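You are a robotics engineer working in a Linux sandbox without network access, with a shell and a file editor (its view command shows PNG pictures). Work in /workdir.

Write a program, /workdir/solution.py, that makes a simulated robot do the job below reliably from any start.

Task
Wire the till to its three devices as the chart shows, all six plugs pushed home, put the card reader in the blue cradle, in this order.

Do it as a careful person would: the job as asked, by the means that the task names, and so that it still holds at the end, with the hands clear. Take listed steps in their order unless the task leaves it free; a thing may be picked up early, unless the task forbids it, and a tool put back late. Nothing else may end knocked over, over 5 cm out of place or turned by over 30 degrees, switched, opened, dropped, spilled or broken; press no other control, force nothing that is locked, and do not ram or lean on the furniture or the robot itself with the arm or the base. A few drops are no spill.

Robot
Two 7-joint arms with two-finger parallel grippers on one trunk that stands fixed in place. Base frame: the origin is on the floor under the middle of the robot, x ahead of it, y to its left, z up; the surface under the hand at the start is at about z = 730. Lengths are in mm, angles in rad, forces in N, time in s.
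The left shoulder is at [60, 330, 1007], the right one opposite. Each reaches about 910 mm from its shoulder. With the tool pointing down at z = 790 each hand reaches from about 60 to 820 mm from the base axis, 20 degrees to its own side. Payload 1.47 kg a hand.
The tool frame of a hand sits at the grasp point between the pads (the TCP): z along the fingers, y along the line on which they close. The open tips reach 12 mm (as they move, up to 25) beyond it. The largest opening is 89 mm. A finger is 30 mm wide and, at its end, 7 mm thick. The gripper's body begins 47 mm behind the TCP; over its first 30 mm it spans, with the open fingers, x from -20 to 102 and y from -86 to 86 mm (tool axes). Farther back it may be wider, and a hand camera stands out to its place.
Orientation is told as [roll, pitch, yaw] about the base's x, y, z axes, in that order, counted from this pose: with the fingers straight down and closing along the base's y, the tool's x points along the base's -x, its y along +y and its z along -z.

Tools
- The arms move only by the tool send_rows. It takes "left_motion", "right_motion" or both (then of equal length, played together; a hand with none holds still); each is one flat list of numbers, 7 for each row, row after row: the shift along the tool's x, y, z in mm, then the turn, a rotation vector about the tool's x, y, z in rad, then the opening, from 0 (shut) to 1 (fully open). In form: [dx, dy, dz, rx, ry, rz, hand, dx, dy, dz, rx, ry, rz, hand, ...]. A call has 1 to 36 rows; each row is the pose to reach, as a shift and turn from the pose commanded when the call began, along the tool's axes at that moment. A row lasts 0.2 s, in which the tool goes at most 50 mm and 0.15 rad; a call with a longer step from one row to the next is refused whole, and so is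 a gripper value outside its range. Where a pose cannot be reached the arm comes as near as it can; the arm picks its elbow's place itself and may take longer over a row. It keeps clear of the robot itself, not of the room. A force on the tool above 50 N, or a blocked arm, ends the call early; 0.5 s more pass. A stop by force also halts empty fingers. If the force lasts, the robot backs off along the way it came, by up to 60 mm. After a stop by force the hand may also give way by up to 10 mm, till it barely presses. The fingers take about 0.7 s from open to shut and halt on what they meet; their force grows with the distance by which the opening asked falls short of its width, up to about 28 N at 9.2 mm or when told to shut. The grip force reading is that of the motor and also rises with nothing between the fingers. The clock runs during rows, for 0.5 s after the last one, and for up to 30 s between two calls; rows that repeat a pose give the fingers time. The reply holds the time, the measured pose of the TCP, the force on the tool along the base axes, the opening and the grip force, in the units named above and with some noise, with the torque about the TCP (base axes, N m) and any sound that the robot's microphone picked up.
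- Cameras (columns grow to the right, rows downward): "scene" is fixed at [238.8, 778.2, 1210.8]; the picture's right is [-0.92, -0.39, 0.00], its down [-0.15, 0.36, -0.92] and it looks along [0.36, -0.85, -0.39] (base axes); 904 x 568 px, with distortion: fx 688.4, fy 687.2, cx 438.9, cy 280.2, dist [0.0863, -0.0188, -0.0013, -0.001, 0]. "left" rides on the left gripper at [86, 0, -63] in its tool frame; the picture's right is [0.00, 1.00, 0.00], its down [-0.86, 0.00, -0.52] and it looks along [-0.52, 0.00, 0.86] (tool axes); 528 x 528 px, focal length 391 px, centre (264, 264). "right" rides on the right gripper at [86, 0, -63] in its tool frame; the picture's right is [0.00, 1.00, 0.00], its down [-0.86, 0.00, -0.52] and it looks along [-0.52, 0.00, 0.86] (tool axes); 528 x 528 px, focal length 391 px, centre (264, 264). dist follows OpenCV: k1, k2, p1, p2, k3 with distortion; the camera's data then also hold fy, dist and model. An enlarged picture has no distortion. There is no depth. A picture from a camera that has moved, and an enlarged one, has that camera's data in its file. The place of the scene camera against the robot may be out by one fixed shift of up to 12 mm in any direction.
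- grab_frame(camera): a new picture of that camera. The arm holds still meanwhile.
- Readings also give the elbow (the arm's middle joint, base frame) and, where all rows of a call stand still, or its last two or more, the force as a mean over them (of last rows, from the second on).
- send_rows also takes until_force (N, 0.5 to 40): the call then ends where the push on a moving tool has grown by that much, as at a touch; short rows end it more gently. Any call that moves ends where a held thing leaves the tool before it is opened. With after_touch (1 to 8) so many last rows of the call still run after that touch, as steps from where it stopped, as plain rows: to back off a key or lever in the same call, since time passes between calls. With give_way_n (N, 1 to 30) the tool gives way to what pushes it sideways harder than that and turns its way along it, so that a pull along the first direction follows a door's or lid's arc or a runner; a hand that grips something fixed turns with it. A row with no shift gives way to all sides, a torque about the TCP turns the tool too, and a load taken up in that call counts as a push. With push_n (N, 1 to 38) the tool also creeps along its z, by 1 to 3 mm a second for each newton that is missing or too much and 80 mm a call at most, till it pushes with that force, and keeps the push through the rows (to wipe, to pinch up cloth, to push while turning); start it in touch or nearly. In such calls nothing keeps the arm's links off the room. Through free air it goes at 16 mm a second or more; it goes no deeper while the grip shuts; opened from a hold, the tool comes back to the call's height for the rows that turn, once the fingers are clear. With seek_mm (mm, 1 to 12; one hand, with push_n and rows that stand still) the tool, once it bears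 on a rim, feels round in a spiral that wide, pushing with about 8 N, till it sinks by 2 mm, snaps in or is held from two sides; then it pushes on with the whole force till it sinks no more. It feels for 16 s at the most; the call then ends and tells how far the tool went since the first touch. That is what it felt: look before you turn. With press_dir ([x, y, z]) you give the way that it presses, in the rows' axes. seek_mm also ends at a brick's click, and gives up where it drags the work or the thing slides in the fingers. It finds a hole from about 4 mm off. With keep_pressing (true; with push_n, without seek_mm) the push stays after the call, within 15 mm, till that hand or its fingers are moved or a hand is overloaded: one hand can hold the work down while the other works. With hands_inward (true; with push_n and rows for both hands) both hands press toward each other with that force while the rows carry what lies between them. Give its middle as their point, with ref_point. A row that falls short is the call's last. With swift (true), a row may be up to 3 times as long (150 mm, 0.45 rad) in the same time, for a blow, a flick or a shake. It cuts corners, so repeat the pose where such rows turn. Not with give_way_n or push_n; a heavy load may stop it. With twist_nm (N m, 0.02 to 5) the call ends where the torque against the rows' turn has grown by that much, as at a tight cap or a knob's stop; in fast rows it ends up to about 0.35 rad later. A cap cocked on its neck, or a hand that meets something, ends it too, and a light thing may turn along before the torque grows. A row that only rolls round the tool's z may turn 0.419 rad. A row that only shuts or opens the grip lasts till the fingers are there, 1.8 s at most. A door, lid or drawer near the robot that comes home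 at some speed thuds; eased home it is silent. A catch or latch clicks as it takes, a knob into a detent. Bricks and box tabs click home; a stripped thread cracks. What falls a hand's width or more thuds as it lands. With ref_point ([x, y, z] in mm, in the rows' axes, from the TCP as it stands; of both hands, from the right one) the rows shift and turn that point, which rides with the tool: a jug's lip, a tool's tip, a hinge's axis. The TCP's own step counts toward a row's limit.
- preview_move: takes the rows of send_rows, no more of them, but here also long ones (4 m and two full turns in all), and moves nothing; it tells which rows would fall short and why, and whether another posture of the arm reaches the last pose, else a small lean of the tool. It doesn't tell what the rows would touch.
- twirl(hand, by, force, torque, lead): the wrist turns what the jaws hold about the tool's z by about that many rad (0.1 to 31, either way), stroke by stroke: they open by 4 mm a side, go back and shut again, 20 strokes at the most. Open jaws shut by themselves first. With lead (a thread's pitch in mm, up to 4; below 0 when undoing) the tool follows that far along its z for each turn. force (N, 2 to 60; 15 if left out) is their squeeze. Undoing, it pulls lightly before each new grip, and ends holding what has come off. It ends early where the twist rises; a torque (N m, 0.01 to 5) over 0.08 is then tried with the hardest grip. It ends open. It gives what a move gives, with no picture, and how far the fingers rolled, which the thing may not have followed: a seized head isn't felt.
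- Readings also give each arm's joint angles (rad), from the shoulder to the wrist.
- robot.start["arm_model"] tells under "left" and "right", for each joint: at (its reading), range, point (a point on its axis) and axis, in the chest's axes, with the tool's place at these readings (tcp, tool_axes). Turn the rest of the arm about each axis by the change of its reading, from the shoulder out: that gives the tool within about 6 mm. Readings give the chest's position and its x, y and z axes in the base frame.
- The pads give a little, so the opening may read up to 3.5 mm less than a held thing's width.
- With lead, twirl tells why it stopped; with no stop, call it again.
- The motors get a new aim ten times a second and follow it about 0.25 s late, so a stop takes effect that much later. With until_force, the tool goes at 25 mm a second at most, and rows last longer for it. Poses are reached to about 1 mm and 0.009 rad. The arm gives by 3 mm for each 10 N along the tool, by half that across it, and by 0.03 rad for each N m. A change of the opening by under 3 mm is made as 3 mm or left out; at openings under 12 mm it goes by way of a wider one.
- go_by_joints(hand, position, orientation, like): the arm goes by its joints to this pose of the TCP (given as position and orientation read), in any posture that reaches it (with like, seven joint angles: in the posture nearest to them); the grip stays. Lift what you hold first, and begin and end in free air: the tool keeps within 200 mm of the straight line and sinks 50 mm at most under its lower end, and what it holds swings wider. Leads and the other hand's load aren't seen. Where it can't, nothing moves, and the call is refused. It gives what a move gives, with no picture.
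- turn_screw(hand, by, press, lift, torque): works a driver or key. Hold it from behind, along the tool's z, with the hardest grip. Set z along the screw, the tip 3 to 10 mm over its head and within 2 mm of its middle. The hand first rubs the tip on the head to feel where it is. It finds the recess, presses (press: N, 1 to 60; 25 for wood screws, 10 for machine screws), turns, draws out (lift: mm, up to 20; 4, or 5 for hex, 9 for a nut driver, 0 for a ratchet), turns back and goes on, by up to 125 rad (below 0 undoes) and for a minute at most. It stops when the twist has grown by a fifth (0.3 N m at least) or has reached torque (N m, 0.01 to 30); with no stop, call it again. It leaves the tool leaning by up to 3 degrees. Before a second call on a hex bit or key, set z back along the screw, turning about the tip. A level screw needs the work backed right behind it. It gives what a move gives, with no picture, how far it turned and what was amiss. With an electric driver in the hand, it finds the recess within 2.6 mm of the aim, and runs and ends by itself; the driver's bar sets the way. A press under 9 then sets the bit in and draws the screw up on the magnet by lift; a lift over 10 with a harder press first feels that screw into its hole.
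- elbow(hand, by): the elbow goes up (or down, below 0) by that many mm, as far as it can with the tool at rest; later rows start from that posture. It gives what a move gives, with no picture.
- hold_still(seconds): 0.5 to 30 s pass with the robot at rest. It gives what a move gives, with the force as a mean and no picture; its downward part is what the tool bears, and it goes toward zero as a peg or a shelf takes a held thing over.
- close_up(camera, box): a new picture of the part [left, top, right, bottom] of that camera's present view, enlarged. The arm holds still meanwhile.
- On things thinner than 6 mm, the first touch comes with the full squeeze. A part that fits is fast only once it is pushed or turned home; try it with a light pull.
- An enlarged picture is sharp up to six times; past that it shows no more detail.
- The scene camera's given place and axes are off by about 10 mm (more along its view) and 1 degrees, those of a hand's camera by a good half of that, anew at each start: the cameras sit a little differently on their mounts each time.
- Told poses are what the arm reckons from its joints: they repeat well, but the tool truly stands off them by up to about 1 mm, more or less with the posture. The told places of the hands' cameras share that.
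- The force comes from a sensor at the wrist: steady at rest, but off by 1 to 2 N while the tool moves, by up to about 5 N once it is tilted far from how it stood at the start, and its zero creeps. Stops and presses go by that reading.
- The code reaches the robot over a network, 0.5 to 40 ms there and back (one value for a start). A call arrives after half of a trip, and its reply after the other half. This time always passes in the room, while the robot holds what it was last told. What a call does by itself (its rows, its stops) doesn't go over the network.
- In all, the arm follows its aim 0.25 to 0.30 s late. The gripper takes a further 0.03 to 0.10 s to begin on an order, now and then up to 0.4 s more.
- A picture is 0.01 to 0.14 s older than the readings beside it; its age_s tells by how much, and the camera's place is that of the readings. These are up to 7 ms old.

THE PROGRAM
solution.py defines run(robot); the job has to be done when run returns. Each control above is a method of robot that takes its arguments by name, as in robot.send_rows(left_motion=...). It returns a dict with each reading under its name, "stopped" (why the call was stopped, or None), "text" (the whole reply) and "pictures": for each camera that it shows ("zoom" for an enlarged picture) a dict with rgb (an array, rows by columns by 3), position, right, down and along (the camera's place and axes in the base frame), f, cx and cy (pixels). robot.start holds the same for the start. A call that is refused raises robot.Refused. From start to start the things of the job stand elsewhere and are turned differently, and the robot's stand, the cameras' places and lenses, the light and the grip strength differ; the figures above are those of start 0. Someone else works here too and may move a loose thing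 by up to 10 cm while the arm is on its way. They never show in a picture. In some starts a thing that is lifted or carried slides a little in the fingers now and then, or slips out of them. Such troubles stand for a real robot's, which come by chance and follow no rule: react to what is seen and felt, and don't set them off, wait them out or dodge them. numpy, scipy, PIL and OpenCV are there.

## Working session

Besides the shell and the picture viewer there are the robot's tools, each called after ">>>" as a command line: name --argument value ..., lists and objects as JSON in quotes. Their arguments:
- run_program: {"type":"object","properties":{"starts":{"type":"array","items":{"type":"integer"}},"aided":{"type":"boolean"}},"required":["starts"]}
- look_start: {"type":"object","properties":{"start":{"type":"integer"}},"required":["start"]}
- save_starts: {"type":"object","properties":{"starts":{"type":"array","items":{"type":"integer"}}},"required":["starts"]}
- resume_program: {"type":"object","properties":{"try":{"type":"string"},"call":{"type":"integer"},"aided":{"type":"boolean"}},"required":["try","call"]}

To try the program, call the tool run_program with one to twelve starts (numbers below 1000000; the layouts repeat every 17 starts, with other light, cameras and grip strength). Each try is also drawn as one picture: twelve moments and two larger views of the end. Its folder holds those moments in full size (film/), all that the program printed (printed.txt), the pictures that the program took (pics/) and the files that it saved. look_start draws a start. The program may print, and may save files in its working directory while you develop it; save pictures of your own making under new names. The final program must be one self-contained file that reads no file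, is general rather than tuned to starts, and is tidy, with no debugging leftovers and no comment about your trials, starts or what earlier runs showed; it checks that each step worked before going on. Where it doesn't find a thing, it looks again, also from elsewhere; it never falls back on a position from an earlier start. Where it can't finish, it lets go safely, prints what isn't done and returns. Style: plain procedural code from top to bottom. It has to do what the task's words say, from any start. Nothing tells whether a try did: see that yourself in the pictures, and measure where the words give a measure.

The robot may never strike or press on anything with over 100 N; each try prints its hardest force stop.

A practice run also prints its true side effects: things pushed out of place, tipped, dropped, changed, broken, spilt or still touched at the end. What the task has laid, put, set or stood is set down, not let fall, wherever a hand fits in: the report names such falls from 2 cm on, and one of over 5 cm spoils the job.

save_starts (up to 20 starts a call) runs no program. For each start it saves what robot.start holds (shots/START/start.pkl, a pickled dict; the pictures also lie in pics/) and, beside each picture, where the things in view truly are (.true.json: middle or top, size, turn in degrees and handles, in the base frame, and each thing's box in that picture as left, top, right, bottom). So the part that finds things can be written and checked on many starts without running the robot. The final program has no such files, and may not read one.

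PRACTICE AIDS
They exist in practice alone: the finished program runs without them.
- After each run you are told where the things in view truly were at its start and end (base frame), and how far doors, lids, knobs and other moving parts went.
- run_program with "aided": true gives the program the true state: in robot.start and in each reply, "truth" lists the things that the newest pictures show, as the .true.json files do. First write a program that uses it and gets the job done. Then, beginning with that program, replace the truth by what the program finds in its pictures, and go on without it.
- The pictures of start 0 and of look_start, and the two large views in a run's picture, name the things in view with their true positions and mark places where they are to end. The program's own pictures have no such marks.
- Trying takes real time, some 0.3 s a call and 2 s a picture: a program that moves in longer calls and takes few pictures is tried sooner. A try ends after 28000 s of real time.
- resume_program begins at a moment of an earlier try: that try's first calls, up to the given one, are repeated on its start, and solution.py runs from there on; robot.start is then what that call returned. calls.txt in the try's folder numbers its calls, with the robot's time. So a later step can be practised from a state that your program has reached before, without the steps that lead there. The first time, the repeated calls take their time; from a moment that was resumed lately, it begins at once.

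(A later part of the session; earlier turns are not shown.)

```bash
cd /workdir; cat src/c_camera.py src/d_sockets.py
```

```text
# ---------------------------------------------------------------- cameras

def mounted(pose, fix):
    """A camera's told pose with its mounting error (mm, mrad) taken out."""
    return nudged(pose, np.r_[fix[:3], fix[3:6] / 1000])


def as_view(hand, picture):
    left, _, right = np.linalg.svd(np.array([picture["right"], picture["down"], picture["along"]]).T)
    rgb = picture["rgb"].astype(np.float32)
    return {"hand": hand, "rgb": rgb, "grey": rgb.mean(axis=2), "f": picture["f"],
            "centre": np.array([picture["cx"], picture["cy"]]) - 0.5,
            "told": (np.array(picture["position"], float), left @ right)}


def look(hand, spot=None, size=None):
    """A picture from a hand at rest; with `spot`, an enlarged one of `size` mm round that point."""
    act("hold_still", seconds=0.5)
    if spot is None:
        return as_view(hand, state["robot"].grab_frame(camera=hand)["pictures"][hand])
    lens = state["lens"][hand]
    pose = mounted(compose(tool_pose(hand), (CAMERA_PLACE, CAMERA_AXES)), state["camera_fix"][hand])
    limit = min(lens["rgb"].shape[:2])
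    half = min(lens["f"] * size / 2 / np.linalg.norm(spot - pose[0]), limit / 2)
    middle = np.clip(pixels(lens, spot, pose), half, limit - half)
    box = np.round(np.r_[middle - half, middle + half]).clip(0, limit).tolist()
    return as_view(hand, state["robot"].close_up(camera=hand, box=box)["pictures"]["zoom"])


def looking_at(target, distance, elevation, yaw):
    """The tool pose whose camera looks down at a point."""
    axes = tool_axes(yaw, np.arctan2(CAMERA_AXES[2, 2], -CAMERA_AXES[0, 2]) - elevation)
    return target - axes @ (distance * CAMERA_AXES[:, 2] + CAMERA_PLACE), axes


def camera_pose(view):
    return mounted(view["told"], state["camera_fix"][view["hand"]])


def pixels(view, points, pose=None):
    place, axes = pose or camera_pose(view)
    local = (points - place) @ axes
    return view["centre"] + view["f"] * local[..., :2] / np.maximum(local[..., 2:], 1.0)


def rays(view, spots):
    flat = (spots - view["centre"]) / view["f"]
    return unit(np.concatenate([flat, np.ones_like(flat[..., :1])], axis=-1) @ camera_pose(view)[1].T)


def along_sight(view, point, height):
    """The shift along the camera's line of sight that takes a point to this height."""
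    sight = point - camera_pose(view)[0]
    return sight * (height - point[2]) / sight[2]


def sample(image, spots):
    spots = spots.astype(np.float32)
    return cv2.remap(image, spots[..., 0], spots[..., 1], cv2.INTER_LINEAR)


def in_picture(view, spots, margin=2):
    return np.all((spots >= margin) & (spots < np.array(view["rgb"].shape[1::-1]) - 1 - margin), axis=-1)


def finger_outline(view, fix):
    """Ends and outward normals of the fingers' edges in the picture."""
    pose = mounted((CAMERA_PLACE, CAMERA_AXES), fix)
    ends = pixels(view, np.concatenate([FINGER_EDGES, FINGER_EDGES * [1, -1, 1]]), pose)
    inner = pixels(view, np.repeat([[3.0, 46.0, 0.0], [3.0, -46.0, 0.0]], len(FINGER_EDGES), axis=0), pose)
    normals = unit(ends[:, 1] - ends[:, 0])[:, ::-1] * [1, -1]
    return ends, normals * np.sign(np.sum(normals * (ends.mean(axis=1) - inner), axis=1))[:, None]


def rough_mounting(view, backdrop):
    """The camera's shift that puts the fingers' outline between dark and bright."""
    def contrast(fix):
        ends, normals = finger_outline(view, fix)
        outside, inside = (sample(backdrop, np.clip(ends + side * normals[:, None], 0, len(backdrop) - 1)) for side in (7, -7))
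        return np.log((outside + 20) / (inside + 20)).sum()

    shifts = itertools.product(np.arange(-16.0, 17, 2), np.arange(-16.0, 17, 2), np.arange(-24.0, 25, 3))
    return max((np.r_[shift, np.zeros(4)] for shift in shifts), key=contrast)


def calibrate_camera(views):
    """Mounting error of a hand camera from where the open fingers stand in its pictures, or None."""
    brightest = np.sort([view["grey"] for view in views], axis=0)[-2:].mean(axis=0)
    brightest = cv2.GaussianBlur(brightest, (0, 0), 0.7)
    fix = rough_mounting(views[0], cv2.GaussianBlur(brightest, (0, 0), 3.0))
    for reach in (16, 10, 6, 5):
        ends, normals = finger_outline(views[0], fix)
        steps = np.arange(-reach, reach, 0.25)
        found = []
        for edge, ((start, end), normal) in enumerate(zip(ends, normals)):
            lines = np.linspace(start, end, int(np.linalg.norm(end - start) / 2) + 2)[:, None] + steps[:, None] * normal
            profiles = sample(brightest, np.clip(lines, 0, len(brightest) - 1))
            slopes = ndimage.gaussian_filter1d(profiles, 2.5, axis=1, order=1)
            peaks = np.argmax(slopes / (ndimage.minimum_filter1d(profiles, 17, axis=1) + 15), axis=1)
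            for line, slope, peak in zip(lines, slopes, peaks):
                if slope[peak] > 0.5 and 10 < peak < len(steps) - 11 and in_picture(views[0], line[peak], 4):
                    weights = np.maximum(slope[peak - 10:peak + 11] - 0.3 * slope[peak], 0)
                    found.append([edge, *(weights @ line[peak - 10:peak + 11] / weights.sum())])
        if len(found) < 30:
            return None
        edges, spots = np.array(found)[:, 0].astype(int), np.array(found)[:, 1:]

        def misfit(trial):
            ends, normals = finger_outline(views[0], trial)
            across = np.sum((spots - ends[edges, 0]) * normals[edges], axis=1) - trial[6]
            return np.r_[across, trial / [4, 4, 8, 8, 8, 8, 0.2] * reach / 25]

        fix = least_squares(misfit, fix, loss="soft_l1", f_scale=reach / 25).x
    return fix[:6] if np.sum(np.abs(misfit(fix)) < 0.5) > 90 and np.abs(fix).max() < 45 else None


# ---------------------------------------------------------------- sockets

def socket_layers(colour, across, up, blur):
    """Shares of hole, rim and face at these offsets from a socket's middle."""
    lead = LEADS[colour]
    distance = box_distance(np.stack([across, up], axis=-1), np.array(lead["hole"]) / 2, lead["corner"])
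    hole, within_rim = special.ndtr(-distance / blur), special.ndtr((SOCKET_RIM - distance) / blur)
    return np.stack([hole, within_rim - hole, 1 - within_rim], axis=-1)


def socket_patch(colour, step, margin):
    half = np.round((np.array(LEADS[colour]["hole"]) / 2 + margin) / step).astype(int)
    return np.meshgrid(np.arange(-half[0], half[0] + 1) * step, np.arange(-half[1], half[1] + 1) * step)


def socket_templates(colour, step, blur, margin):
    """The socket's look on a dark, a grey and a light face."""
    layers = socket_layers(colour, *socket_patch(colour, step, margin), blur)
    return [(layers @ [0, 1, face]).astype(np.float32) for face in (0.1, 0.45, 1.1)]


def likeness(image, template, grain):
    """Normalised correlation round each pixel; contrast below `grain` counts for little."""
    size = template.shape[::-1]
    kernel = template - template.mean()
    spread = cv2.blur(image * image, size) - cv2.blur(image, size) ** 2
    product = cv2.filter2D(image, -1, kernel / np.linalg.norm(kernel))
    return product / np.sqrt(template.size * (np.maximum(spread, 0) + grain ** 2))


def face_grid(x, across, up):
    return np.stack(np.broadcast_arrays(x, across[None, :], up[:, None]), axis=-1)


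def find_till(views):
    """Sweep an upright plane through the room for the till's three sockets; gives the middle one's place."""
    step = 1.25
    across, up = np.arange(-500, 760, step), np.arange(725, 785, step)
    templates = {colour: socket_templates(colour, step, 0.8, 4.0)[-1] for colour in LEADS}
    best_score, best_place = 0.0, None
    for x in np.arange(520, 840, 3.0):
        scores = {colour: np.zeros((len(up), len(across))) for colour in LEADS}
        for view in views:
            seen = np.flatnonzero(in_picture(view, pixels(view, face_grid(x, across, up[[len(up) // 2]])))[0])
            if len(seen) > 40:
                part = slice(seen[0], seen[-1])
                strip = sample(view["grey"], pixels(view, face_grid(x, across[part], up)))
                for colour in LEADS:
                    scores[colour][:, part] += np.maximum(likeness(strip, templates[colour], 5.0), 0) ** 6
        together = np.prod([np.roll(scores[colour], -round(SOCKET_ROW[colour, "till"] / step), axis=1) for colour in LEADS], axis=0)
        row, column = np.unravel_index(together.argmax(), together.shape)
        if together[row, column] > best_score:
            best_score, best_place = together[row, column], np.array([x, across[column], up[row]])
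    print('till', best_place, round(best_score ** (1 / 3), 2))  #D
    return best_place if best_score > 0.5 else None


def socket_misfit(view, colour, middle):
    """What a socket's pattern at this place leaves unexplained in a picture."""
    across, up = socket_patch(colour, 0.2, 2.0)
    spots = pixels(view, middle + across[..., None] * Y + up[..., None] * Z)
    pixel = np.linalg.norm(middle - camera_pose(view)[0]) / view["f"]
    values = ndimage.map_coordinates(view["grey"], spots.reshape(-1, 2).T[::-1], order=1, mode="nearest", output=float)
    layers = socket_layers(colour, across, up, 0.1 + 0.7 * pixel).reshape(-1, 3)
    levels = np.linalg.lstsq(layers, values, rcond=None)[0]
    return (values - layers @ levels) / (np.linalg.norm(values - values.mean()) + 100)


def find_socket(views, colour, guess, depth_spread):
    """A socket's middle, within some mm of the guess, from the pictures that show it; or None."""
    step = 0.2
    offsets = np.arange(-16, 16, step)
    near = np.abs(offsets) < 7
    grid = face_grid(guess[0], guess[1] + offsets, guess[2] + offsets)
    shown, places = [], []
    for view in views:
        blur = 0.2 + 0.7 * np.linalg.norm(guess - camera_pose(view)[0]) / view["f"]
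        face = sample(view["grey"], pixels(view, grid))
        scores = np.max([likeness(face, template, 3.0) for template in socket_templates(colour, step, blur, 2.0)], axis=0)
        scores *= near[:, None] & near & in_picture(view, pixels(view, grid), 10)
        if scores.max() > 0.7:
            shown.append(view)
            places.append(grid[np.unravel_index(scores.argmax(), scores.shape)])
    if not shown:
        return None
    start = np.median(places, axis=0)

    def misfit(shift):
        return np.r_[np.concatenate([socket_misfit(view, colour, start + shift) for view in shown]), 0.03 * shift[0] / depth_spread]

    fit = least_squares(misfit, np.zeros(3), xtol=1e-3, ftol=1e-5, max_nfev=20)
    print('socket', colour, (start + fit.x).round(2), (start + fit.x - guess).round(2), len(shown), round(float(np.sqrt(2 * fit.cost / len(shown))), 2))  #D
    return start + fit.x


def find_devices():
    """Look along the counter with both hands, set their cameras right and find the row of sockets."""
    views = {hand: [] for hand in SIDE}
    for distance, elevation, reach in ((350, 0.68, 680), (300, 0.85, 720)):
        for hand in SIDE:
            for y, yaw in ((330, 0.15), (200, -0.3), (120, 0.2), (30, -0.35)):
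                target = np.array([reach, 80 + SIDE[hand] * y, 780])
                travel(hand, looking_at(target, distance, elevation, SIDE[hand] * yaw))
                views[hand].append(look(hand))
            state["lens"][hand], state["camera_fix"][hand] = views[hand][0], calibrate_camera(views[hand])
            print('fix', hand, np.round(state["camera_fix"][hand], 2))  #D
        if any(fix is None for fix in state["camera_fix"].values()):
            continue
        every = views["left"] + views["right"]
        middle = find_till(every)
        if middle is None:
            continue
        offsets = {colour: SOCKET_ROW[colour, "till"] * Y for colour in LEADS}
        found = {colour: find_socket(every, colour, middle + offsets[colour], 5.0) for colour in LEADS}
        if all(place is not None for place in found.values()):
            middle = np.mean([found[colour] - offsets[colour] for colour in LEADS], axis=0)
            state["origin"] = middle - SOCKET_HEIGHT * Z
            state["table"] = state["origin"][2]
            state["sockets"] = {socket: middle + offset * Y for socket, offset in SOCKET_ROW.items()}
            return True
    return False
```

```bash
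cd /workdir; cat src/e_things.py src/f_scene.py
```

```text
# ---------------------------------------------------------------- plugs, cables and the reader

def table_grid(low, high, step, height):
    """Points on a level plane; rows run along x, columns along y."""
    xs, ys = np.arange(low[0], high[0], step), np.arange(low[1], high[1], step)
    return np.stack(np.broadcast_arrays(xs[:, None], ys[None, :], state["table"] + height), axis=-1)


def balanced(view):
    """Red, green and blue of a picture as shares of the table's own colour."""
    if "balanced" not in view:
        view["balanced"] = cv2.GaussianBlur(view["rgb"], (0, 0), 0.6) / state["wood"][view["hand"]]
    return np.moveaxis(view["balanced"], 2, 0)


def tint(view, colour):
    """How much of a lead's colour each pixel holds, and which pixels have that colour."""
    red, green, blue = balanced(view)
    if colour == "yellow":
        return green - blue, (green - blue > 0.3 * green + 0.04) & (green > 0.72 * red)
    if colour == "red":
        return red - green, (red - green > 0.3 * red + 0.03) & (blue < 0.85 * red)
    return blue - 1.25 * red, blue - 2.3 * red > 0.08


def plug_distance(colour, local):
    """Signed distance from a plug's body with its sleeve and the start of its cable."""
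    body = box_distance(local, np.array([PLUG_LENGTH, LEADS[colour]["width"], PLUG_HEIGHT]) / 2, PLUG_ROUNDING)
    behind, off_axis = -local[..., 0] - PLUG_LENGTH / 2, np.hypot(local[..., 1], local[..., 2])
    sleeve = np.maximum(off_axis - 4.1 + 0.12 * behind, np.maximum(-behind, behind - SLEEVE_LENGTH))
    cable = np.maximum(off_axis - 2.0, np.maximum(-behind, behind - 2 * SLEEVE_LENGTH))
    return np.minimum(body, np.minimum(sleeve, cable))


def passing(colour, pose, origin, directions):
    """How far each ray passes from the plug's surface, and at which point in the plug's own frame."""
    origin, directions = (origin - pose[0]) @ pose[1], directions @ pose[1]
    nearest = (np.array([-5.0, 0, 0]) - origin) @ directions.T
    points = origin + (nearest[:, None] + np.arange(-24.0, 25.0))[..., None] * directions[:, None]
    distances = plug_distance(colour, points)
    return distances.min(axis=1), points[np.arange(len(points)), distances.argmin(axis=1)]


def colour_edges(view, colour, middle):
    """Outline, to a part of a pixel, of what has a lead's colour near this point."""
    strength, mask = tint(view, colour)
    per_mm = view["f"] / np.linalg.norm(middle - camera_pose(view)[0])
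    near = np.hypot(*(np.indices(mask.shape) - pixels(view, middle)[::-1, None, None])) < 20 * per_mm
    if not (mask & near).any():
        return None
    full = np.percentile(strength[mask & near], 70)
    mask = (strength > 0.4 * full) & cv2.dilate(mask.astype(np.uint8), np.ones((7, 7))).astype(bool)
    outlines = cv2.findContours(mask.astype(np.uint8), cv2.RETR_LIST, cv2.CHAIN_APPROX_NONE)[0]
    spots = np.concatenate([outline[:, 0] for outline in outlines if len(outline) > 15] + [np.zeros((0, 2), int)])
    spots = spots[(np.linalg.norm(spots - pixels(view, middle), axis=1) < 40 * per_mm) & in_picture(view, spots, 5)]
    spots = spots[::len(spots) // 400 + 1]
    if len(spots) < 20:
        return None
    smooth = cv2.GaussianBlur(mask.astype(np.float32), (0, 0), 1.5)
    inward = unit(np.stack(np.gradient(smooth)[::-1], axis=-1)[spots[:, 1], spots[:, 0]])
    steps = np.linspace(-1, 1, 17) * np.clip(0.7 * per_mm, 2.0, 4.0)
    rise = np.gradient(sample(strength.astype(np.float32), spots[:, None] + steps[:, None] * inward[:, None]), axis=1)
    weights = np.maximum(rise - 0.4 * rise.max(axis=1, keepdims=True), 0) + 1e-9
    sharp = rise.sum(axis=1) > 0.4 * full
    return (spots + (weights @ steps / weights.sum(axis=1))[:, None] * inward)[sharp] if sharp.sum() > 20 else None


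def fit_plug(view, colour, guess, spread, flanks=True):
    """A plug's pose from its outline, and the share of the outline that was seen.

    The columns of `spread` are the shifts and turns, in the plug's axes, by which the guess may be out.
    The flanks are left out where the fingers shade them.
    """
    spots = colour_edges(view, colour, guess[0])
    if spots is None:
        return guess, 0.0
    origin, directions = camera_pose(view)[0], rays(view, spots)
    pixel = np.linalg.norm(guess[0] - origin) / view["f"]
    fine = 0.1 + 0.35 * pixel
    step = np.zeros(6)
    for gate in (6.0, 3.0, 0.5 + 2 * fine):
        gap, local = passing(colour, nudged(guess, spread @ step), origin, directions)
        used = (np.abs(gap) < gate) & (local[:, 0] > -PLUG_LENGTH / 2 - SLEEVE_LENGTH - 1)
        used &= flanks | (np.abs(local[:, 1]) < LEADS[colour]["width"] / 2 - PLUG_ROUNDING)
        if used.sum() < 15:
            return guess, 0.0
        weight = np.sqrt(30 / used.sum()) / fine

        def misfit(trial):
            gaps = passing(colour, nudged(guess, spread @ trial), origin, directions[used])[0]
            return np.r_[weight * gaps / (1 + (3 * gaps / gate) ** 2) ** 0.25, trial]

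        step = least_squares(misfit, step, xtol=1e-3, ftol=1e-3, max_nfev=20).x
    pose = nudged(guess, spread @ step)
    gap, local = passing(colour, pose, origin, directions)
    on_body = spots[(np.abs(gap) < 2.5 * fine) & (local[:, 0] > -PLUG_LENGTH / 2)] - pixels(view, pose[0])
    sectors = np.floor(np.arctan2(on_body[:, 1], on_body[:, 0]) / np.pi * 10)
    return pose, len(np.unique(sectors)) / 20


def aim_plug(view, colour, middle):
    """The way a plug lying near this point points: its sleeve and cable are behind it, nothing is ahead."""
    half = LEADS[colour]["width"] / 2
    inside = [(x, y, 1) for x in (-12, 0, 12) for y in (2.5 - half, half - 2.5)] + [(x, 0, 2) for x in (-19, -23, -27, -31)]
    outside = [(x, y, -1) for x in (-10, 0, 10) for y in (-half - 6, half + 6)] + [(25, y, -1) for y in (-5, 0, 5)]
    probes = np.array(inside + outside + [(-26, -9, -1), (-26, 9, -1)], float)
    mask = cv2.GaussianBlur(tint(view, colour)[1].astype(np.float32), (0, 0), 0.7)
    poses = [(middle + [dx, dy, 0], axes) for axes in map(turned, np.radians(np.arange(-180, 180, 10)))
             for dx in (-4, -2, 0, 2, 4) for dy in (-4, -2, 0, 2, 4)]
    points = np.array([place + (probes * [1, 1, 0]) @ axes.T for place, axes in poses])
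    scores = sample(mask, pixels(view, points)) @ probes[:, 2]
    return poses[scores.argmax()], scores.max() / probes[:, 2].clip(0).sum()


def hidden(view, points, boxes, margin):
    """Which points lie in or behind one of the boxes, as the camera sees them."""
    covered = np.zeros(view["rgb"].shape[:2], np.uint8)
    for pose, half in boxes:
        corners = pose[0] + (np.array(list(itertools.product((-1, 1), repeat=3))) * (half + margin)) @ pose[1].T
        cv2.fillConvexPoly(covered, cv2.convexHull(np.clip(pixels(view, corners), -9999, 9999).astype(np.int32)), 1)
    return sample(covered, pixels(view, points)) > 0


def find_plugs(view, colour, low, high, covers):
    """All plugs of a colour that lie on this part of the table, the plainest first."""
    grid = table_grid(low, high, 1.0, PLUG_HEIGHT / 2)
    mask = (sample(tint(view, colour)[1].astype(np.float32), pixels(view, grid)) > 0.5) & ~hidden(view, grid, covers, 1.0)
    depth = cv2.distanceTransform(cv2.morphologyEx(mask.astype(np.uint8), cv2.MORPH_CLOSE, np.ones((7, 7))), cv2.DIST_L2, 5)
    cores, count = ndimage.label(depth > 5.0)
    found = []
    for label in range(1, count + 1):
        core = cores == label
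        if 15 < core.sum() < 1200:
            guess, shape = aim_plug(view, colour, grid[core].mean(axis=0))
            if shape > 0.4:
                pose, seen = fit_plug(view, colour, guess, np.diag([4, 4, 1.0, 0.03, 0.05, 0.25]))
                if seen > 0.4 and shape + seen > 1.1:
                    found.append({"colour": colour, "pose": pose, "score": shape + seen})
    return sorted(found, key=lambda plug: -plug["score"])


def reader_layers(along, across, blur):
    """Shares of screen, white keys, coloured keys and casing on the reader's top."""
    def patch(x, y, half):
        return special.ndtr(-box_distance(np.stack([along - x, across - y], axis=-1), np.array(half), 2.0) / blur)

    columns = (-15.8, 0.0, 15.8)
    screen = patch(31.8, 0.0, (18.6, 22.8))
    white = sum(patch(x, y, (5.5, 7.1)) for x in (1.5, -10.9, -23.3, -35.7) for y in columns)
    coloured = [patch(-48.1, y, (5.5, 7.1)) for y in columns]
    return np.stack([screen, white, *coloured, 1 - screen - white - sum(coloured)], axis=-1)


def fit_reader(view, guess, spread):
    """The reader's pose from the pattern on its top, and how well that pattern matches."""
    along, across = (axis.ravel() for axis in np.meshgrid(np.arange(-56, 56.1, 1.0), np.arange(-25, 25.1, 1.0)))
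    local = np.c_[along, across, np.full(len(along), READER_SIZE[2] / 2)]
    shown = in_picture(view, pixels(view, guess[0] + local @ guess[1].T), 12)
    if shown.mean() < 0.4:
        return guess, 0.0
    pixel = np.linalg.norm(guess[0] - camera_pose(view)[0]) / view["f"]
    step = np.zeros(6)
    for blur in (3.0, 1.5, 0.7):
        grey = cv2.GaussianBlur(view["grey"], (0, 0), blur / pixel)
        layers = reader_layers(along[shown], across[shown], np.hypot(blur, pixel))
        basis = np.linalg.svd(layers, full_matrices=False)[0]

        def misfit(trial):
            place, axes = nudged(guess, trial * spread)
            values = ndimage.map_coordinates(grey, pixels(view, place + local[shown] @ axes.T).T[::-1], order=1, mode="nearest")
            return np.r_[(values - basis @ (basis.T @ values)) / (np.linalg.norm(values - values.mean()) + 100), 0.02 * trial]

        step = least_squares(misfit, step, xtol=1e-3, ftol=1e-4, max_nfev=20).x
    return nudged(guess, step * spread), 1 - np.linalg.norm(misfit(step)[:-6])


def find_reader(view, low, high, floor=0.0):
    """The reader lying face up on this part of the table, or None."""
    step = 2.0
    grid = table_grid(low, high, step, floor + READER_SIZE[2])
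    top = sample(cv2.GaussianBlur(view["grey"], (0, 0), 1.0), pixels(view, grid))
    offsets = np.stack(np.meshgrid(*2 * [np.arange(-32, 33) * step], indexing="ij"), axis=-1)
    best_score, guess = 0.0, None
    for yaw in np.radians(np.arange(-180, 180, 6)):
        local = offsets @ turned(yaw)[:2, :2]
        on_top = np.all(np.abs(local) < READER_SIZE[:2] / 2 - 1, axis=-1).astype(np.float32)
        look = reader_layers(local[..., 0], local[..., 1], 1.5) @ [0.8, 0.9, 0.4, 0.7, 0.4, 0.0]
        kernel = (look - look[on_top > 0].mean()) * on_top
        total, squares = cv2.filter2D(top, -1, on_top), cv2.filter2D(top * top, -1, on_top)
        spread = np.sqrt(np.maximum(squares - total ** 2 / on_top.sum(), 0) + 100 * on_top.sum())
        scores = cv2.filter2D(top, -1, kernel / np.linalg.norm(kernel)) / spread
        if scores.max() > best_score:
            best_score = scores.max()
            guess = grid[np.unravel_index(scores.argmax(), scores.shape)] - READER_SIZE[2] / 2 * Z, turned(yaw)
    if best_score < 0.6:
        return None
    pose, match = fit_reader(view, guess, np.array([4, 4, 3, 0.04, 0.03, 0.1]))
    print('reader', pose[0].round(1), round(heading(pose[1][:, 0]), 2), round(best_score, 2), round(match, 2))  #D
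    return pose if match > 0.3 else None


# ---------------------------------------------------------------- what lies where

def fixed_boxes(extents):
    extents = np.array(extents, float)
    return [((state["origin"] + (low + high) / 2, np.eye(3)), (high - low) / 2) for low, high in zip(extents[:, ::2], extents[:, 1::2])]


def plug_box(colour, pose):
    half = np.array([PLUG_LENGTH + SLEEVE_LENGTH + LEADS[colour]["tip"], LEADS[colour]["width"], PLUG_HEIGHT]) / 2
    return shifted(pose, pose[1][:, 0] * (LEADS[colour]["tip"] - SLEEVE_LENGTH) / 2), half


def seated_pose(socket):
    return state["sockets"][socket] - PLUG_LENGTH / 2 * X, np.eye(3)


def loose_boxes(scene, but=None):
    things = scene["plugs"] + ([scene["reader"]] if scene["reader"] else [])
    return [thing["box"] for thing in things if thing is not but]


def obstacles(scene, but=None):
    seated = [plug_box(socket[0], seated_pose(socket)) for socket in state["seated"] if socket != (but or {}).get("socket")]
    return fixed_boxes(DEVICE_BOXES + BORDER_BOXES) + seated + loose_boxes(scene, but)


def distance_to(points, boxes):
    return min([box_distance((points - pose[0]) @ pose[1], half).min() for pose, half in boxes] + [1000.0])


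def patch(pose, along, across, step=2.0):
    """Points of a rectangle in a thing's own level plane."""
    xs, ys = (np.linspace(*ends, int(abs(ends[1] - ends[0]) / step) + 2) for ends in (along, across))
    return pose[0] + np.stack(np.meshgrid(xs, ys, 0.0), axis=-1).reshape(-1, 3) @ pose[1].T


def map_cells(points):
    return np.round((points[..., :2] - state["origin"][:2] - FREE_STRETCH[0]) / MAP_STEP).astype(int)


def on_map(layer, points):
    cells = map_cells(points)
    inside = np.all((cells >= 0) & (cells < layer.shape), axis=-1)
    cells = np.clip(cells, 0, np.array(layer.shape) - 1)
    return layer[cells[..., 0], cells[..., 1]] * inside


def rear(pose):
    return pose[0] - (PLUG_LENGTH / 2 + SLEEVE_LENGTH) * pose[1][:, 0]


def free_sockets(colour):
    return [socket for socket in SOCKETS if socket[0] == colour and socket not in state["seated"]]


def top_view(y, back=170.0, yaw=0.0):
    """A picture from above the counter, at this place along the row."""
    place = state["origin"] + [-back, y, 320.0]
    place[0] = min(place[0], 540.0)
    hand = state["busy"] if abs(place[1]) < 40 else "left" if place[1] > 0 else "right"
    travel(hand, (place, tool_axes(yaw)))
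    view = look(hand)
    if hand not in state["wood"]:
        bare = table_grid(place[:2] - [60, 150], place[:2] + [120, 150], 4.0, 0.0)
        state["wood"][hand] = np.median(sample(view["rgb"], pixels(view, bare)).reshape(-1, 3), axis=0)
    return view


def plug_in_socket(view, socket):
    """The pose of the plug that sticks in a socket, or None."""
    home = seated_pose(socket)
    pose, seen = fit_plug(view, socket[0], shifted(home, -X), np.diag([3.0, 1.0, 0.7, 0.03, 0.03, 0.03]))
    offset = pose[0] - home[0]
    print('  seated?', socket, offset.round(2), cv2.Rodrigues(pose[1])[0].ravel().round(3), seen) if seen else 0  #D
    return pose if seen > 0.45 and np.all(np.abs(offset) < [9, 4, 4]) and angle_between(pose[1], home[1]) < 0.25 else None


def note_socket(hand, socket):
    """Look closely at a socket, and note whether it holds a plug and whether that is home."""
    home = seated_pose(socket)[0]
    pose = plug_in_socket(look(hand, home, 80.0), socket)
    state["ajar"].pop(socket, None)
    if pose is None:
        state["seated"].discard(socket)
        state["snapped"].discard(socket)
    else:
        state["seated"].add(socket)
        if pose[0][0] < home[0] - 4:
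            state["snapped"].discard(socket)
        if socket not in state["snapped"]:
            state["ajar"][socket] = np.r_[pose[0][0], home[1:]], np.eye(3)
    return socket in state["seated"] and socket not in state["ajar"]


def inspect(sockets):
    for socket in sorted(sockets, key=lambda socket: SIDE[state["busy"]] * -SOCKET_ROW[socket]):
        home = seated_pose(socket)[0]
        hand = "left" if home[1] > 0 else "right"
        travel(hand, looking_at(home, 270, 0.9, 0.0))
        note_socket(hand, socket)


def trace_cable(ease, start, end):
    """The way between two points that keeps best to the easy cells of the map, in steps of 1 mm."""
    toll, columns = 1 / ease.ravel(), ease.shape[1]
    steps = {1: 1.0, columns - 1: np.sqrt(2), columns: 1.0, columns + 1: np.sqrt(2)}
    graph = sparse.diags([(toll[:-step] + toll[step:]) * length for step, length in steps.items()], list(steps))
    first, last = (np.ravel_multi_index(map_cells(point), ease.shape, mode="clip") for point in (start, end))
    before = sparse.csgraph.dijkstra(graph, directed=False, indices=last, return_predecessors=True)[1]
    way = [first]
    while way[-1] != last:
        way.append(before[way[-1]])
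    points = ndimage.gaussian_filter1d(np.c_[np.unravel_index(way, ease.shape)] * MAP_STEP, 1.5, axis=0, mode="nearest")
    run = np.r_[0, np.cumsum(np.linalg.norm(np.diff(points, axis=0), axis=1))]
    points = np.stack([np.interp(np.arange(0, run[-1] + 1, 1.0), run, axis) for axis in points.T], axis=1)
    return state["origin"] + np.c_[points + FREE_STRETCH[0], np.full(len(points), 2.0)]


def read_things(views, covers):
    """The reader and the loose plugs; of a lead's two plugs, the left one is meant for the left socket."""
    low, high = state["origin"][:2] + FREE_STRETCH
    scene = {"plugs": [], "reader": None}
    for view in sorted(views, key=lambda view: view["told"][0][1]):
        y = view["told"][0][1]
        pose = find_reader(view, (low[0], max(y - 320, low[1] - 40)), (high[0], y + 320))
        if pose is not None:
            scene["reader"] = {"pose": pose, "box": (pose, READER_SIZE / 2)}
            break
    covers = covers + loose_boxes(scene)
    for colour in LEADS:
        found = [dict(plug, view=view) for view in views for plug in find_plugs(view, colour, low, high, covers)]
        kept = []
        for plug in sorted(found, key=lambda plug: abs(plug["pose"][0][1] - plug["view"]["told"][0][1]) / 1000 - plug["score"]):
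            if len(kept) < len(free_sockets(colour)) and all(np.linalg.norm(plug["pose"][0] - other["pose"][0]) > 14 for other in kept):
                kept.append(dict(plug, box=plug_box(colour, plug["pose"])))
        kept.sort(key=lambda plug: -plug["pose"][0][1])
        scene["plugs"] += [dict(plug, socket=socket) for plug, socket in zip(kept, free_sockets(colour))]
    return scene


def read_scene(views):
    """The loose things, a map of the cables, each cable's course and which lies under which."""
    covers = obstacles({"plugs": [], "reader": None})
    scene = read_things(views, covers)
    grid = table_grid(*(state["origin"][:2] + FREE_STRETCH), MAP_STEP, 2.0)
    nearest = np.argmin([np.abs(grid[..., 1] - view["told"][0][1]) + 1e4 * ~in_picture(view, pixels(view, grid)) for view in views], axis=0)

    def mapped(layer):
        return sum(layer(view) * (nearest == number) for number, view in enumerate(views))

    covered = mapped(lambda view: hidden(view, grid, covers + ([scene["reader"]["box"]] if scene["reader"] else []), 2.0)) > 0
    shown = {colour: mapped(lambda view: sample(tint(view, colour)[1].astype(np.float32), pixels(view, grid))) * ~covered for colour in LEADS}
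    scene["cables"] = (sum(shown.values()) > 0.3) & (mapped(lambda view: hidden(view, grid, loose_boxes(scene), 2.0)) == 0)
    scene["ends"] = {socket: seated_pose(socket) for socket in state["seated"]} | {plug["socket"]: plug["pose"] for plug in scene["plugs"]}
    scene["courses"], scene["covering"] = {}, {}
    for left, right in zip(SOCKETS[::2], SOCKETS[1::2]):
        if left in scene["ends"] and right in scene["ends"]:
            colour = left[0]
            ease = 0.03 + ndimage.gaussian_filter(shown[colour], 0.7) + 0.1 * (covered | (sum(shown.values()) > 0.3))
            ease[0] += 0.2
            course = scene["courses"][colour] = trace_cable(ease, rear(scene["ends"][left]), rear(scene["ends"][right]))
            for other in LEADS:
                scene["covering"][colour, other] = np.sum(on_map(shown[other] - shown[colour], course).clip(0))
    return scene


def survey():
    """Look the counter over from above, and from more places while something is missing."""
    places = [-330.0, -125.0, 260.0]
    views = [top_view(y) for y in (places if state["busy"] == "right" else places[::-1])]
    inspect([socket for socket in SOCKETS if (socket in state["seated"]) == (plug_in_socket(
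        min(views, key=lambda view: abs(view["told"][0][1] - state["sockets"][socket][1])), socket) is None)])
    scene = read_scene(views)
    for extra in ([(-440.0, 150.0), (-280.0, 130.0), (-145.0, 130.0)], [(30.0, 200.0), (175.0, 130.0), (420.0, 170.0)]):
        if len(scene["ends"]) < len(SOCKETS) or not (scene["reader"] or state["stowed"]):
            views += [top_view(*place) for place in extra]
            scene = read_scene(views)
    show_scene(scene, views)  #D
    return scene
```

```bash
cd /workdir; cat src/g_a_grips.py src/g_b_order.py src/g_c_plugs.py src/g_d_reader.py
```

```text
# ---------------------------------------------------------------- grips

def finger_reach(opening):
    """How far the fingertips stand beyond the TCP."""
    return np.interp(opening, [0, 18, 31, 58, 89], [24.1, 24.9, 24.6, 21.3, 12.0])


def gripper_points(opening):
    """Points on the fingers, the gripper's body and its camera, in the tool frame."""
    tip, inner = finger_reach(opening), opening / 2
    sections = [(-15, 15, inner + 7, tip), (-15, 15, inner + 7, tip - 9), (-15, 15, inner + 14, tip - 11),
                (-15, 15, inner + 15, tip - 23), (-17, 17, inner + 20, tip - 35), (-20, 20, inner + 27, tip - 47),
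                (-20, 20, 53 + 0.37 * opening, -37 - 0.29 * opening), (-28, 28, 53 + 0.37 * opening, -80), (-37, 37, 50, -137),
                (-57, -34, 17, -73), (-57, -34, 17, -115), (40, 102, 45, -62), (40, 115, 45, -95)]
    points = [(x, y, z) for low, high, half, z in sections for x in np.linspace(low, high, 5) for y in (-half, half)]
    points += [(x, y, z) for low, high, half, z in sections[6:] for x in (low, high) for y in (-half / 2, 0, half / 2)]
    return np.array(points + [(x, y, tip) for x in (-15, 0, 15) for y in (-inner, inner)])


def clearance(poses, opening, boxes):
    points = gripper_points(opening)
    return distance_to(np.concatenate([place + points @ axes.T for place, axes in poses]), boxes)


def backed(tool, distance):
    return shifted(tool, -distance * tool[1][:, 2])


def level(pose):
    return pose[0], turned(heading(pose[1][:, 0]))


def grip_pose(pose, width, along, height, lean, flip):
    """The tool pose with the shut fingertips `height` over the table, on a thing at this pose."""
    axes = tool_axes(heading(pose[1][:, 0]) + flip * np.pi, lean)
    tips = pose[0] + along * level(pose)[1][:, 0]
    tips[2] = state["table"] + height + 15 * np.sin(lean)
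    return tips - finger_reach(width) * axes[:, 2], axes


def on_cable(scene, tool, width, opening):
    """Whether a cable lies where the fingers come down and shut."""
    tips = level((tool[0] + finger_reach(opening) * tool[1][:, 2], tool[1]))
    sides = [patch(tips, (-17, 17), (side * (width / 2 + 4), side * (opening / 2 + 9))) for side in (-1, 1)]
    return on_map(scene["cables"], np.concatenate(sides)).sum() > 2


def grips(scene, thing, pose, width, openings, styles):
    """Ways for either hand to take hold at a pose without touching anything else, the easiest first.

    A style is (shift along the thing, the tips' height, lean of the tool, whether it faces backward, its cost).
    """
    found, boxes = [], obstacles(scene, thing)
    for along, height, lean, flip, cost in styles:
        tool = grip_pose(pose, width, along, height, lean, flip)
        way_in = [backed(tool, distance) for distance in (0, 12, 25, 45, HOVER)]
        rooms = [(clearance(way_in, opening, boxes), opening) for opening in openings
                 if height > CABLE_HEIGHT or not on_cable(scene, tool, width, opening)]
        room, opening = max(rooms, key=lambda pair: min(pair[0], 4.0) + 0.01 * pair[1], default=(0.0, None))
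        if room < 1.0:
            continue
        for hand, wrist in itertools.product(SIDE, (-2.5, 2.5)):
            joints, strain = path_strain(hand, [overhead(way_in[-1]), way_in[-1], tool], wrist)
            if strain < MOST_STRAIN:
                found.append({"hand": hand, "wrist": joints[6], "tool": tool, "hold": compose(inverse(tool), level(pose)),
                              "width": width, "opening": opening, "style": (along, height, lean, flip), "strain": strain,
                              "cost": cost + 0.3 * max(6.0 - room, 0) + setbacks(pose[0], hand) + 0.05 * (hand != state["busy"])})
    return sorted(found, key=lambda grip: grip["cost"] + grip["strain"])


def setbacks(place, hand):
    """What earlier failures near this place add to the cost of trying there again."""
    return sum(1.0 + (hand == then) for spot, then in state["setbacks"] if np.linalg.norm(spot - place) < 15)


def holding(grip, pose):
    """The tool pose that puts the held thing at this pose."""
    return compose(pose, inverse(grip["hold"]))


def carry_cost(grip, poses, boxes):
    """The cost of a grip that also has to bring its thing through these poses."""
    tools = [holding(grip, pose) for pose in poses]
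    room = clearance(tools + [backed(tools[-1], 40)], grip["width"] + 14, boxes)
    if room < 1.0:
        return np.inf
    return grip["cost"] + 0.3 * max(5.0 - room, 0) + max(grip["strain"], path_strain(grip["hand"], tools, grip["wrist"])[1])


def cheapest(grips, poses, boxes):
    """The plan with the best of these grips for bringing a thing through the poses, or None."""
    plans = [{"grip": grip, "cost": carry_cost(grip, poses, boxes)} for grip in grips]
    return min((plan for plan in plans if np.isfinite(plan["cost"])), key=lambda plan: plan["cost"], default=None)


# ---------------------------------------------------------------- the order of the work
# Moves are thought through on a sketch of the counter in complex numbers, from the origin. An end of
# a lead is (middle, direction); a layout has the end for each of SOCKETS; `under` holds the pairs
# (lower, upper) of leads that cross. Costs are in about the effort of moving a plug once more.

def sketched(pose):
    return complex(*np.round(pose[0] - state["origin"])[:2]), complex(*np.round(pose[1][:2, 0], 2))


def seat(index):
    return complex(-PLUG_LENGTH / 2, SOCKET_ROW[SOCKETS[index]]), 1 + 0j


def on_axis(end, *lengths):
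    return end[0] + end[1] * np.array(lengths)


def gap(points, others):
    return np.abs(np.subtract.outer(points, others)).min()


def sketch_course(lead, ends):
    """Points along a lead from tip to tip: as it was seen, or else a curve of its length."""
    if (lead, ends) not in state["courses"]:
        share, bulge = np.linspace(0, 1, 60), np.arange(0.0, 330, 6)[:, None]
        (first, first_way), (last, last_way) = ((on_axis(end, -25)[0], end[1]) for end in ends)
        curves = ((1 - share) ** 3 * first + 3 * (1 - share) ** 2 * share * (first - bulge * first_way)
                  + 3 * (1 - share) * share ** 2 * (last - bulge * last_way) + share ** 3 * last)
        lengths = np.abs(np.diff(curves)).sum(axis=1)
        state["courses"][lead, ends] = curves[np.abs(lengths - LEADS[SOCKETS[2 * lead][0]]["cable"]).argmin()]
    return np.r_[on_axis(ends[0], 24, 12, 0, -9, -17), state["courses"][lead, ends], on_axis(ends[1], -17, -9, 0, 12, 24)]


def bars(end, index):
    """Whether a loose plug takes the room that the hand needs before a socket."""
    points = on_axis(end, -25, 0, 25) - seat(index)[0]
    return np.any((np.abs(points.imag) < 42) & (points.real > -85))


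@functools.cache
def own_trouble(index, before, after):
    """What a move of one end of a lead costs for that lead itself."""
    lead, goal, mate = index // 2, after[index % 2], after[1 - index % 2]
    mate_seated = mate == seat(index ^ 1)
    stretch = abs(on_axis(goal, -25)[0] - on_axis(mate, -25)[0]) / LEADS[SOCKETS[index][0]]["cable"]
    span = (after[0][0] - after[1][0]).imag
    overhang = FREE_STRETCH[0, 0] - sketch_course(lead, after).real.min()
    return (np.interp(stretch, [0.78, 0.92, 1.0, 1.5], [0, 0.7, 2.0, 6.0]) * (1 + 5 * mate_seated) + np.interp(span, [-40, 60, 130], [5.0, 1.2, 0])
            + max(overhang, 0) / 150 + 4 * (goal == seat(index) and not mate_seated and bars(mate, index)))


@functools.cache
def mutual_trouble(index, before, after, other, their_ends, beneath):
    """What may go wrong with another lead when one end moves, and whether the two cross afterwards."""
    start, goal = before[index % 2], after[index % 2]
    old, new, theirs = sketch_course(index // 2, before), sketch_course(index // 2, after), sketch_course(other, their_ends)
    loose = [end for number, end in enumerate(their_ends) if end != seat(2 * other + number)]
    corners = [on_axis(start, -20)[0]] + [complex(min(end[0].real, -75) - 20, end[0].imag) for end in (start, goal)] + [on_axis(goal, -20)[0]]
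    way = np.interp(np.linspace(0, 3, 100), [0, 0.5, 2.5, 3], corners)
    passes_over = gap(way, theirs) < 8
    cost = np.interp(gap(on_axis(start, -15, 0), theirs), [22, 45], [1.3, 0]) + np.interp(gap(on_axis(goal, -15, 0), theirs), [18, 30], [1.0, 0])
    swept = np.r_[old, new[::-1], way[::-1]] if index % 2 == 0 else np.r_[old, way, new[::-1]]
    for end in loose:
        if abs(np.angle((swept - end[0]) * np.roll(swept - end[0], 1).conj()).sum()) > 3 or gap(end[0], new) < 12:
            passes_over |= gap(end[0], way) < 60
            cost += np.interp(gap(end[0], way), [40, 90], [0.8, 2.0])
        cost += 4 * (bars(end, index) if goal == seat(index) else gap(on_axis(end, -25, 0, 25), on_axis(goal, -25, 0, 25)) < 40)
    if beneath:
        must_part = SOCKETS[index][0] == "blue" or SOCKETS[2 * other][0] == "blue"
        buried = np.interp(gap(on_axis(start, 12, -10, -30), theirs), [15, 50], [1, 0])
        cost += buried * (8 - 2 * len(loose)) + passes_over * (10 if must_part else 5 - len(loose))
    return cost, gap(new, theirs) < 6


def after_move(layout, under, index, goal):
    """The trouble that a move brings, and the layout and crossings that it leaves."""
    lead, moved = index // 2, layout[:index] + (goal,) + layout[index + 1:]
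    before, after = layout[2 * lead:2 * lead + 2], moved[2 * lead:2 * lead + 2]
    total = own_trouble(index, before, after)
    for other in {0, 1, 2} - {lead}:
        cost, crossing = mutual_trouble(index, before, after, other, layout[2 * other:2 * other + 2], (lead, other) in under)
        total += cost
        if not crossing:
            under = under - {(lead, other), (other, lead)}
        elif (lead, other) not in under:
            under = under | {(other, lead)}
    return total, moved, under


@functools.cache
def outlook(layout, under):
    """The least trouble with which the loose plugs of a layout go straight to their sockets."""
    moves = [after_move(layout, under, index, seat(index)) for index in range(len(SOCKETS)) if layout[index] != seat(index)]
    return min((cost + outlook(moved, crossings) for cost, moved, crossings in moves), default=0.0)


def sketch_scene(scene):
    """The layout and the crossings as they were seen; a plug that was not seen counts as seated."""
    layout = tuple(seat(index) if socket in state["seated"] or socket not in scene["ends"] else sketched(scene["ends"][socket])
                   for index, socket in enumerate(SOCKETS))
    state["courses"], under = {}, set()
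    for remembered in (own_trouble, mutual_trouble, outlook):
        remembered.cache_clear()
    for lead, colour in enumerate(LEADS):
        if colour in scene["courses"]:
            state["courses"][lead, layout[2 * lead:2 * lead + 2]] = (scene["courses"][colour][::6] - state["origin"]) @ [1, 1j, 0]
    for (lead, colour), (other, their_colour) in itertools.permutations(enumerate(LEADS), 2):
        if scene["covering"].get((colour, their_colour), 0) > max(scene["covering"].get((their_colour, colour), 0), 1.2):
            under.add((lead, other))
    return layout, frozenset(under)


# ---------------------------------------------------------------- plans for the plugs

def plug_grips(scene, plug):
    """Low grips where the table beside the plug is bare, high ones to pass over cables."""
    width = LEADS[plug["colour"]]["width"]
    low = 1.2 + (SOCKET_HEIGHT - PLUG_HEIGHT / 2) * (plug["socket"] in state["ajar"])
    styles = [(-7.0, low, 0.17, 0, 0.0), (-7.0, low, 0.33, 0, 0.6), (-7.0, low, 0.17, 1, 1.0), (-15.0, low, 0.17, 0, 1.5),
              (8.0, low, 0.1, 0, 0.6), (0.0, low + 4.5, 0.0, 0, 1.0), (0.0, low + 4.0, 0.12, 0, 1.3)]
    return grips(scene, plug, plug["pose"], width, (width + 18, width + 9), styles)


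def cable_grips(scene, plug):
    """Ways to take the cable a little behind a plug."""
    course = scene["courses"].get(plug["colour"], [])[::-1 if SOCKETS.index(plug["socket"]) % 2 else 1]
    found = []
    for run in range(25, min(len(course) - 12, 190), 10):
        pose = course[run], turned(heading(course[run - 12] - course[run + 12]))
        found += grips(scene, plug, pose, 4.0, (24.0,), [(0.0, 0.3, lean, 0, run / 100 + 2 * lean) for lean in (0.0, 0.12)])
        if len(found) > 8:
            break
    return found


def is_free(scene, plug, pose):
    """Whether a plug can be left at this pose."""
    place = pose[0] - state["origin"]
    inside = FREE_STRETCH[0, 0] + 45 < place[0] < -65 and FREE_STRETCH[0, 1] + 70 < place[1] < FREE_STRETCH[1, 1] - 70
    return inside and distance_to(patch(pose, (-35, 30), (-30, 30), 10.0), obstacles(scene, plug)) > 5


def plan_insert(scene, plug, home):
    firm = [grip for grip in plug["grips"] if grip["style"][0] < 0]
    plan = cheapest(firm, [shifted(home, np.array([-70, 0, 25])), home], fixed_boxes(DEVICE_BOXES + BORDER_BOXES))
    return plan and dict(plan, do=insert_plug, thing=plug)


def plan_shift(scene, plug, spot):
    """Lay a plug down elsewhere: out of the way, turned round or within the other hand's reach."""
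    plan = cheapest(plug["grips"][:6], [spot], obstacles(scene, plug))
    return plan and dict(plan, do=shift_plug, thing=plug, spot=spot)


def plan_pull(scene, plug, spot):
    """Draw a plug that the fingers cannot get at into the open, by its cable."""
    plans, draw = [], spot[0] - plug["pose"][0]
    for grip in plug["cable grips"]:
        pose = compose(grip["tool"], grip["hold"])
        if pose[0][0] + draw[0] > state["origin"][0] + FREE_STRETCH[0, 0] + 10:
            plans.append(cheapest([grip], [shifted(pose, draw / 2), shifted(pose, draw)], obstacles(scene, plug)))
    plan = min(filter(None, plans), key=lambda plan: plan["cost"], default=None)
    return plan and dict(plan, do=pull_plug, thing=plug, spot=spot)


def plug_moves(scene, plug):
    """What can be done with a plug next: (effort, the planner for it, where the plug ends up)."""
    pose, home = plug["pose"], seated_pose(plug["socket"])
    direct = plan_insert(scene, plug, home)
    effort = (1.0 if direct else -0.6) + 0.6 * state["shifts"].count(plug["socket"])
    moves = []
    for x, y in itertools.product((-100.0, -145.0, -190.0), np.arange(-450.0, 500.0, 30.0)) if plug["grips"] else []:
        spot = state["origin"] + [x, y, PLUG_HEIGHT / 2], np.eye(3)
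        distance = np.linalg.norm(spot[0] - pose[0])
        if 35 - 60 * angle_between(pose[1], spot[1]) < distance < 330:
            moves.append((effort + distance / 1000, plan_shift, spot))
    if not plug["grips"] or setbacks(pose[0], None) > 1:
        plug["cable grips"] = cable_grips(scene, plug)
        hemmed_in = pose[0][0] > state["origin"][0] - 25
        ways = [np.pi] if hemmed_in else heading(-pose[1][:, 0]) + np.array([0.0, -0.5, 0.5, -1.0, 1.0])
        moves += [(effort - 0.5 + length / 300, plan_pull, shifted(pose, length * turned(way)[:, 0])) for length in range(50, 190, 15) for way in ways]
    moves = [move for move in moves if is_free(scene, plug, move[2])]
    if direct and distance_to(patch(shifted(home, -14 * Z), (-73, 15), (-30, 30), 8.0), loose_boxes(scene, plug)) > 3:
        moves.append((0.15 * (plug["colour"] == "blue"), plan_insert, home))
    return moves


def plan_plugs(scene):
    """The move that costs least, counting the trouble that it leaves for the moves after it."""
    layout, under = sketch_scene(scene)
    options, best = [], None
    for plug in scene["plugs"]:
        index = SOCKETS.index(plug["socket"])
        for effort, planner, pose in plug_moves(scene, plug):
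            trouble, moved, crossings = after_move(layout, under, index, seat(index) if planner is plan_insert else sketched(pose))
            options.append((effort + 1.3 * trouble + outlook(moved, crossings), planner, plug, pose))
    for cost, planner, plug, pose in sorted(options, key=lambda option: option[0]):
        if best and cost > best["cost"]:
            break
        plan = planner(scene, plug, pose)
        if plan and (best is None or cost + 0.4 * plan["cost"] < best["cost"]):
            best = dict(plan, cost=cost + 0.4 * plan["cost"])
            print('  plan', planner.__name__, plug['socket'], (pose[0] - state['origin']).round(), plan['grip']['hand'], np.round(plan['grip']['style'], 2), round(cost, 2), round(plan['cost'], 2), 'now', round(outlook(layout, under), 2), set(under))  #D
    return best


# ---------------------------------------------------------------- plans for the reader

def reader_grips(scene):
    reader = scene["reader"]
    height = reader["pose"][0][2] - state["table"] - READER_SIZE[2] / 2 + 11.5
    styles = [(along * (1 - 2 * flip), height, lean, flip, abs(along) / 50 + lean)
              for flip in (0, 1) for lean in (0.0, 0.17, 0.33, 0.48) for along in (0.0, -22.0, 22.0)]
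    return grips(scene, reader, reader["pose"], READER_SIZE[1], (80.0, 68.0), styles)


def in_the_way(scene, pose):
    """How much the reader at this pose lies on cables, or where the last plug and its cable have to go."""
    socket = state["sockets"][SOCKETS[-1]]
    needed = patch((socket - 14 * Z, np.eye(3)), (-150, 0), (-35, 300), 10.0)
    return (on_map(scene["cables"], patch(pose, (-66, 66), (-35, 35))).sum() / 20
            + 3 * (len(state["seated"]) < len(SOCKETS) and distance_to(needed, [(pose, READER_SIZE / 2)]) < 3))


def reader_spots(scene):
    """Free places for the reader, away from the cables and the sockets; the best first."""
    reader, spots = scene["reader"], []
    boxes = obstacles(scene, reader)
    for x, y, yaw in itertools.product(np.arange(-225.0, 0, 15.0), np.arange(-500.0, -150, 15.0), np.radians(np.arange(0, 180, 30))):
        pose = state["origin"] + [x, y, READER_SIZE[2] / 2], turned(yaw)
        outline = patch(shifted(pose, -6 * Z), (-68, 68), (-38, 38), 12.0)
        if outline[:, 0].min() > state["origin"][0] + FREE_STRETCH[0, 0] - 5 and distance_to(outline, boxes) > 3:
            spots.append((in_the_way(scene, pose) + (y + 500) / 150 + np.linalg.norm(pose[0] - reader["pose"][0]) / 400, pose))
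    return sorted(spots, key=lambda spot: spot[0])


def plan_reader_aside(scene, lengthwise=False):
    """Lay the reader on a free place; `lengthwise` has it end up in line with the cradle."""
    best = None
    reader, ways = scene["reader"], reader_grips(scene)[:6]
    spots = [spot for spot in reader_spots(scene) if not lengthwise or abs(spot[1][1][0, 0]) > 0.8]
    for cost, spot in spots[:40]:
        if best and cost > best["cost"]:
            break
        for grip, flip in itertools.product(ways, (0, 1)):
            goal = spot[0], spot[1] @ turned(flip * np.pi)
            turn = angle_between(goal[1], reader["pose"][1])
            total = cost + 0.2 * turn + carry_cost(grip, [goal], obstacles(scene, reader)) if turn < 2.2 else np.inf
            if total < (best["cost"] if best else np.inf):
                best = {"do": shift_reader, "thing": reader, "grip": grip, "spot": goal, "cost": total}
    return best


def pocket_pose(grip):
    """Where the reader lies in the cradle, the way round that this grip brings it."""
    return state["sockets"]["red", "cradle"] + POCKET + READER_SIZE[2] / 2 * Z, turned(grip["style"][3] * np.pi)


def plan_cradle(scene):
    boxes = fixed_boxes(DEVICE_BOXES + BORDER_BOXES)
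    options = [(carry_cost(grip, [shifted(pocket_pose(grip), np.array(shift)) for shift in ([-165, 0, 26], [0, 0, 26], [0, 0, 0])], boxes), grip)
               for grip in reader_grips(scene)]
    cost, grip = min(options + [(np.inf, None)], key=lambda option: option[0])
    return {"do": cradle_reader, "thing": scene["reader"], "grip": grip, "cost": cost} if np.isfinite(cost) else None


def plan_stowing(scene):
    """The next step toward having the reader in its cradle."""
    return scene["reader"] and (plan_cradle(scene) or plan_reader_aside(scene, lengthwise=True))


def plan_wiring(scene):
    """The next step toward having every plug in its socket."""
    for socket, pose in state["ajar"].items():
        plug = {"colour": socket[0], "socket": socket, "pose": pose}
        plan = plan_insert(scene, dict(plug, grips=plug_grips(scene, plug)), seated_pose(socket))
        if plan:
            return plan
    for plug in scene["plugs"]:
        plug["grips"] = plug_grips(scene, plug)
    reader = scene["reader"]
    if reader and not state["stowed"] and state["shifts"].count(None) < 3:
        hampered = any(not plug["grips"] and distance_to(plug["pose"][0], [reader["box"]]) < 45 for plug in scene["plugs"])
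        plan = plan_reader_aside(scene) if hampered or in_the_way(scene, reader["pose"]) > 0.3 else None
        if plan:
            return plan
    return plan_plugs(scene)
```

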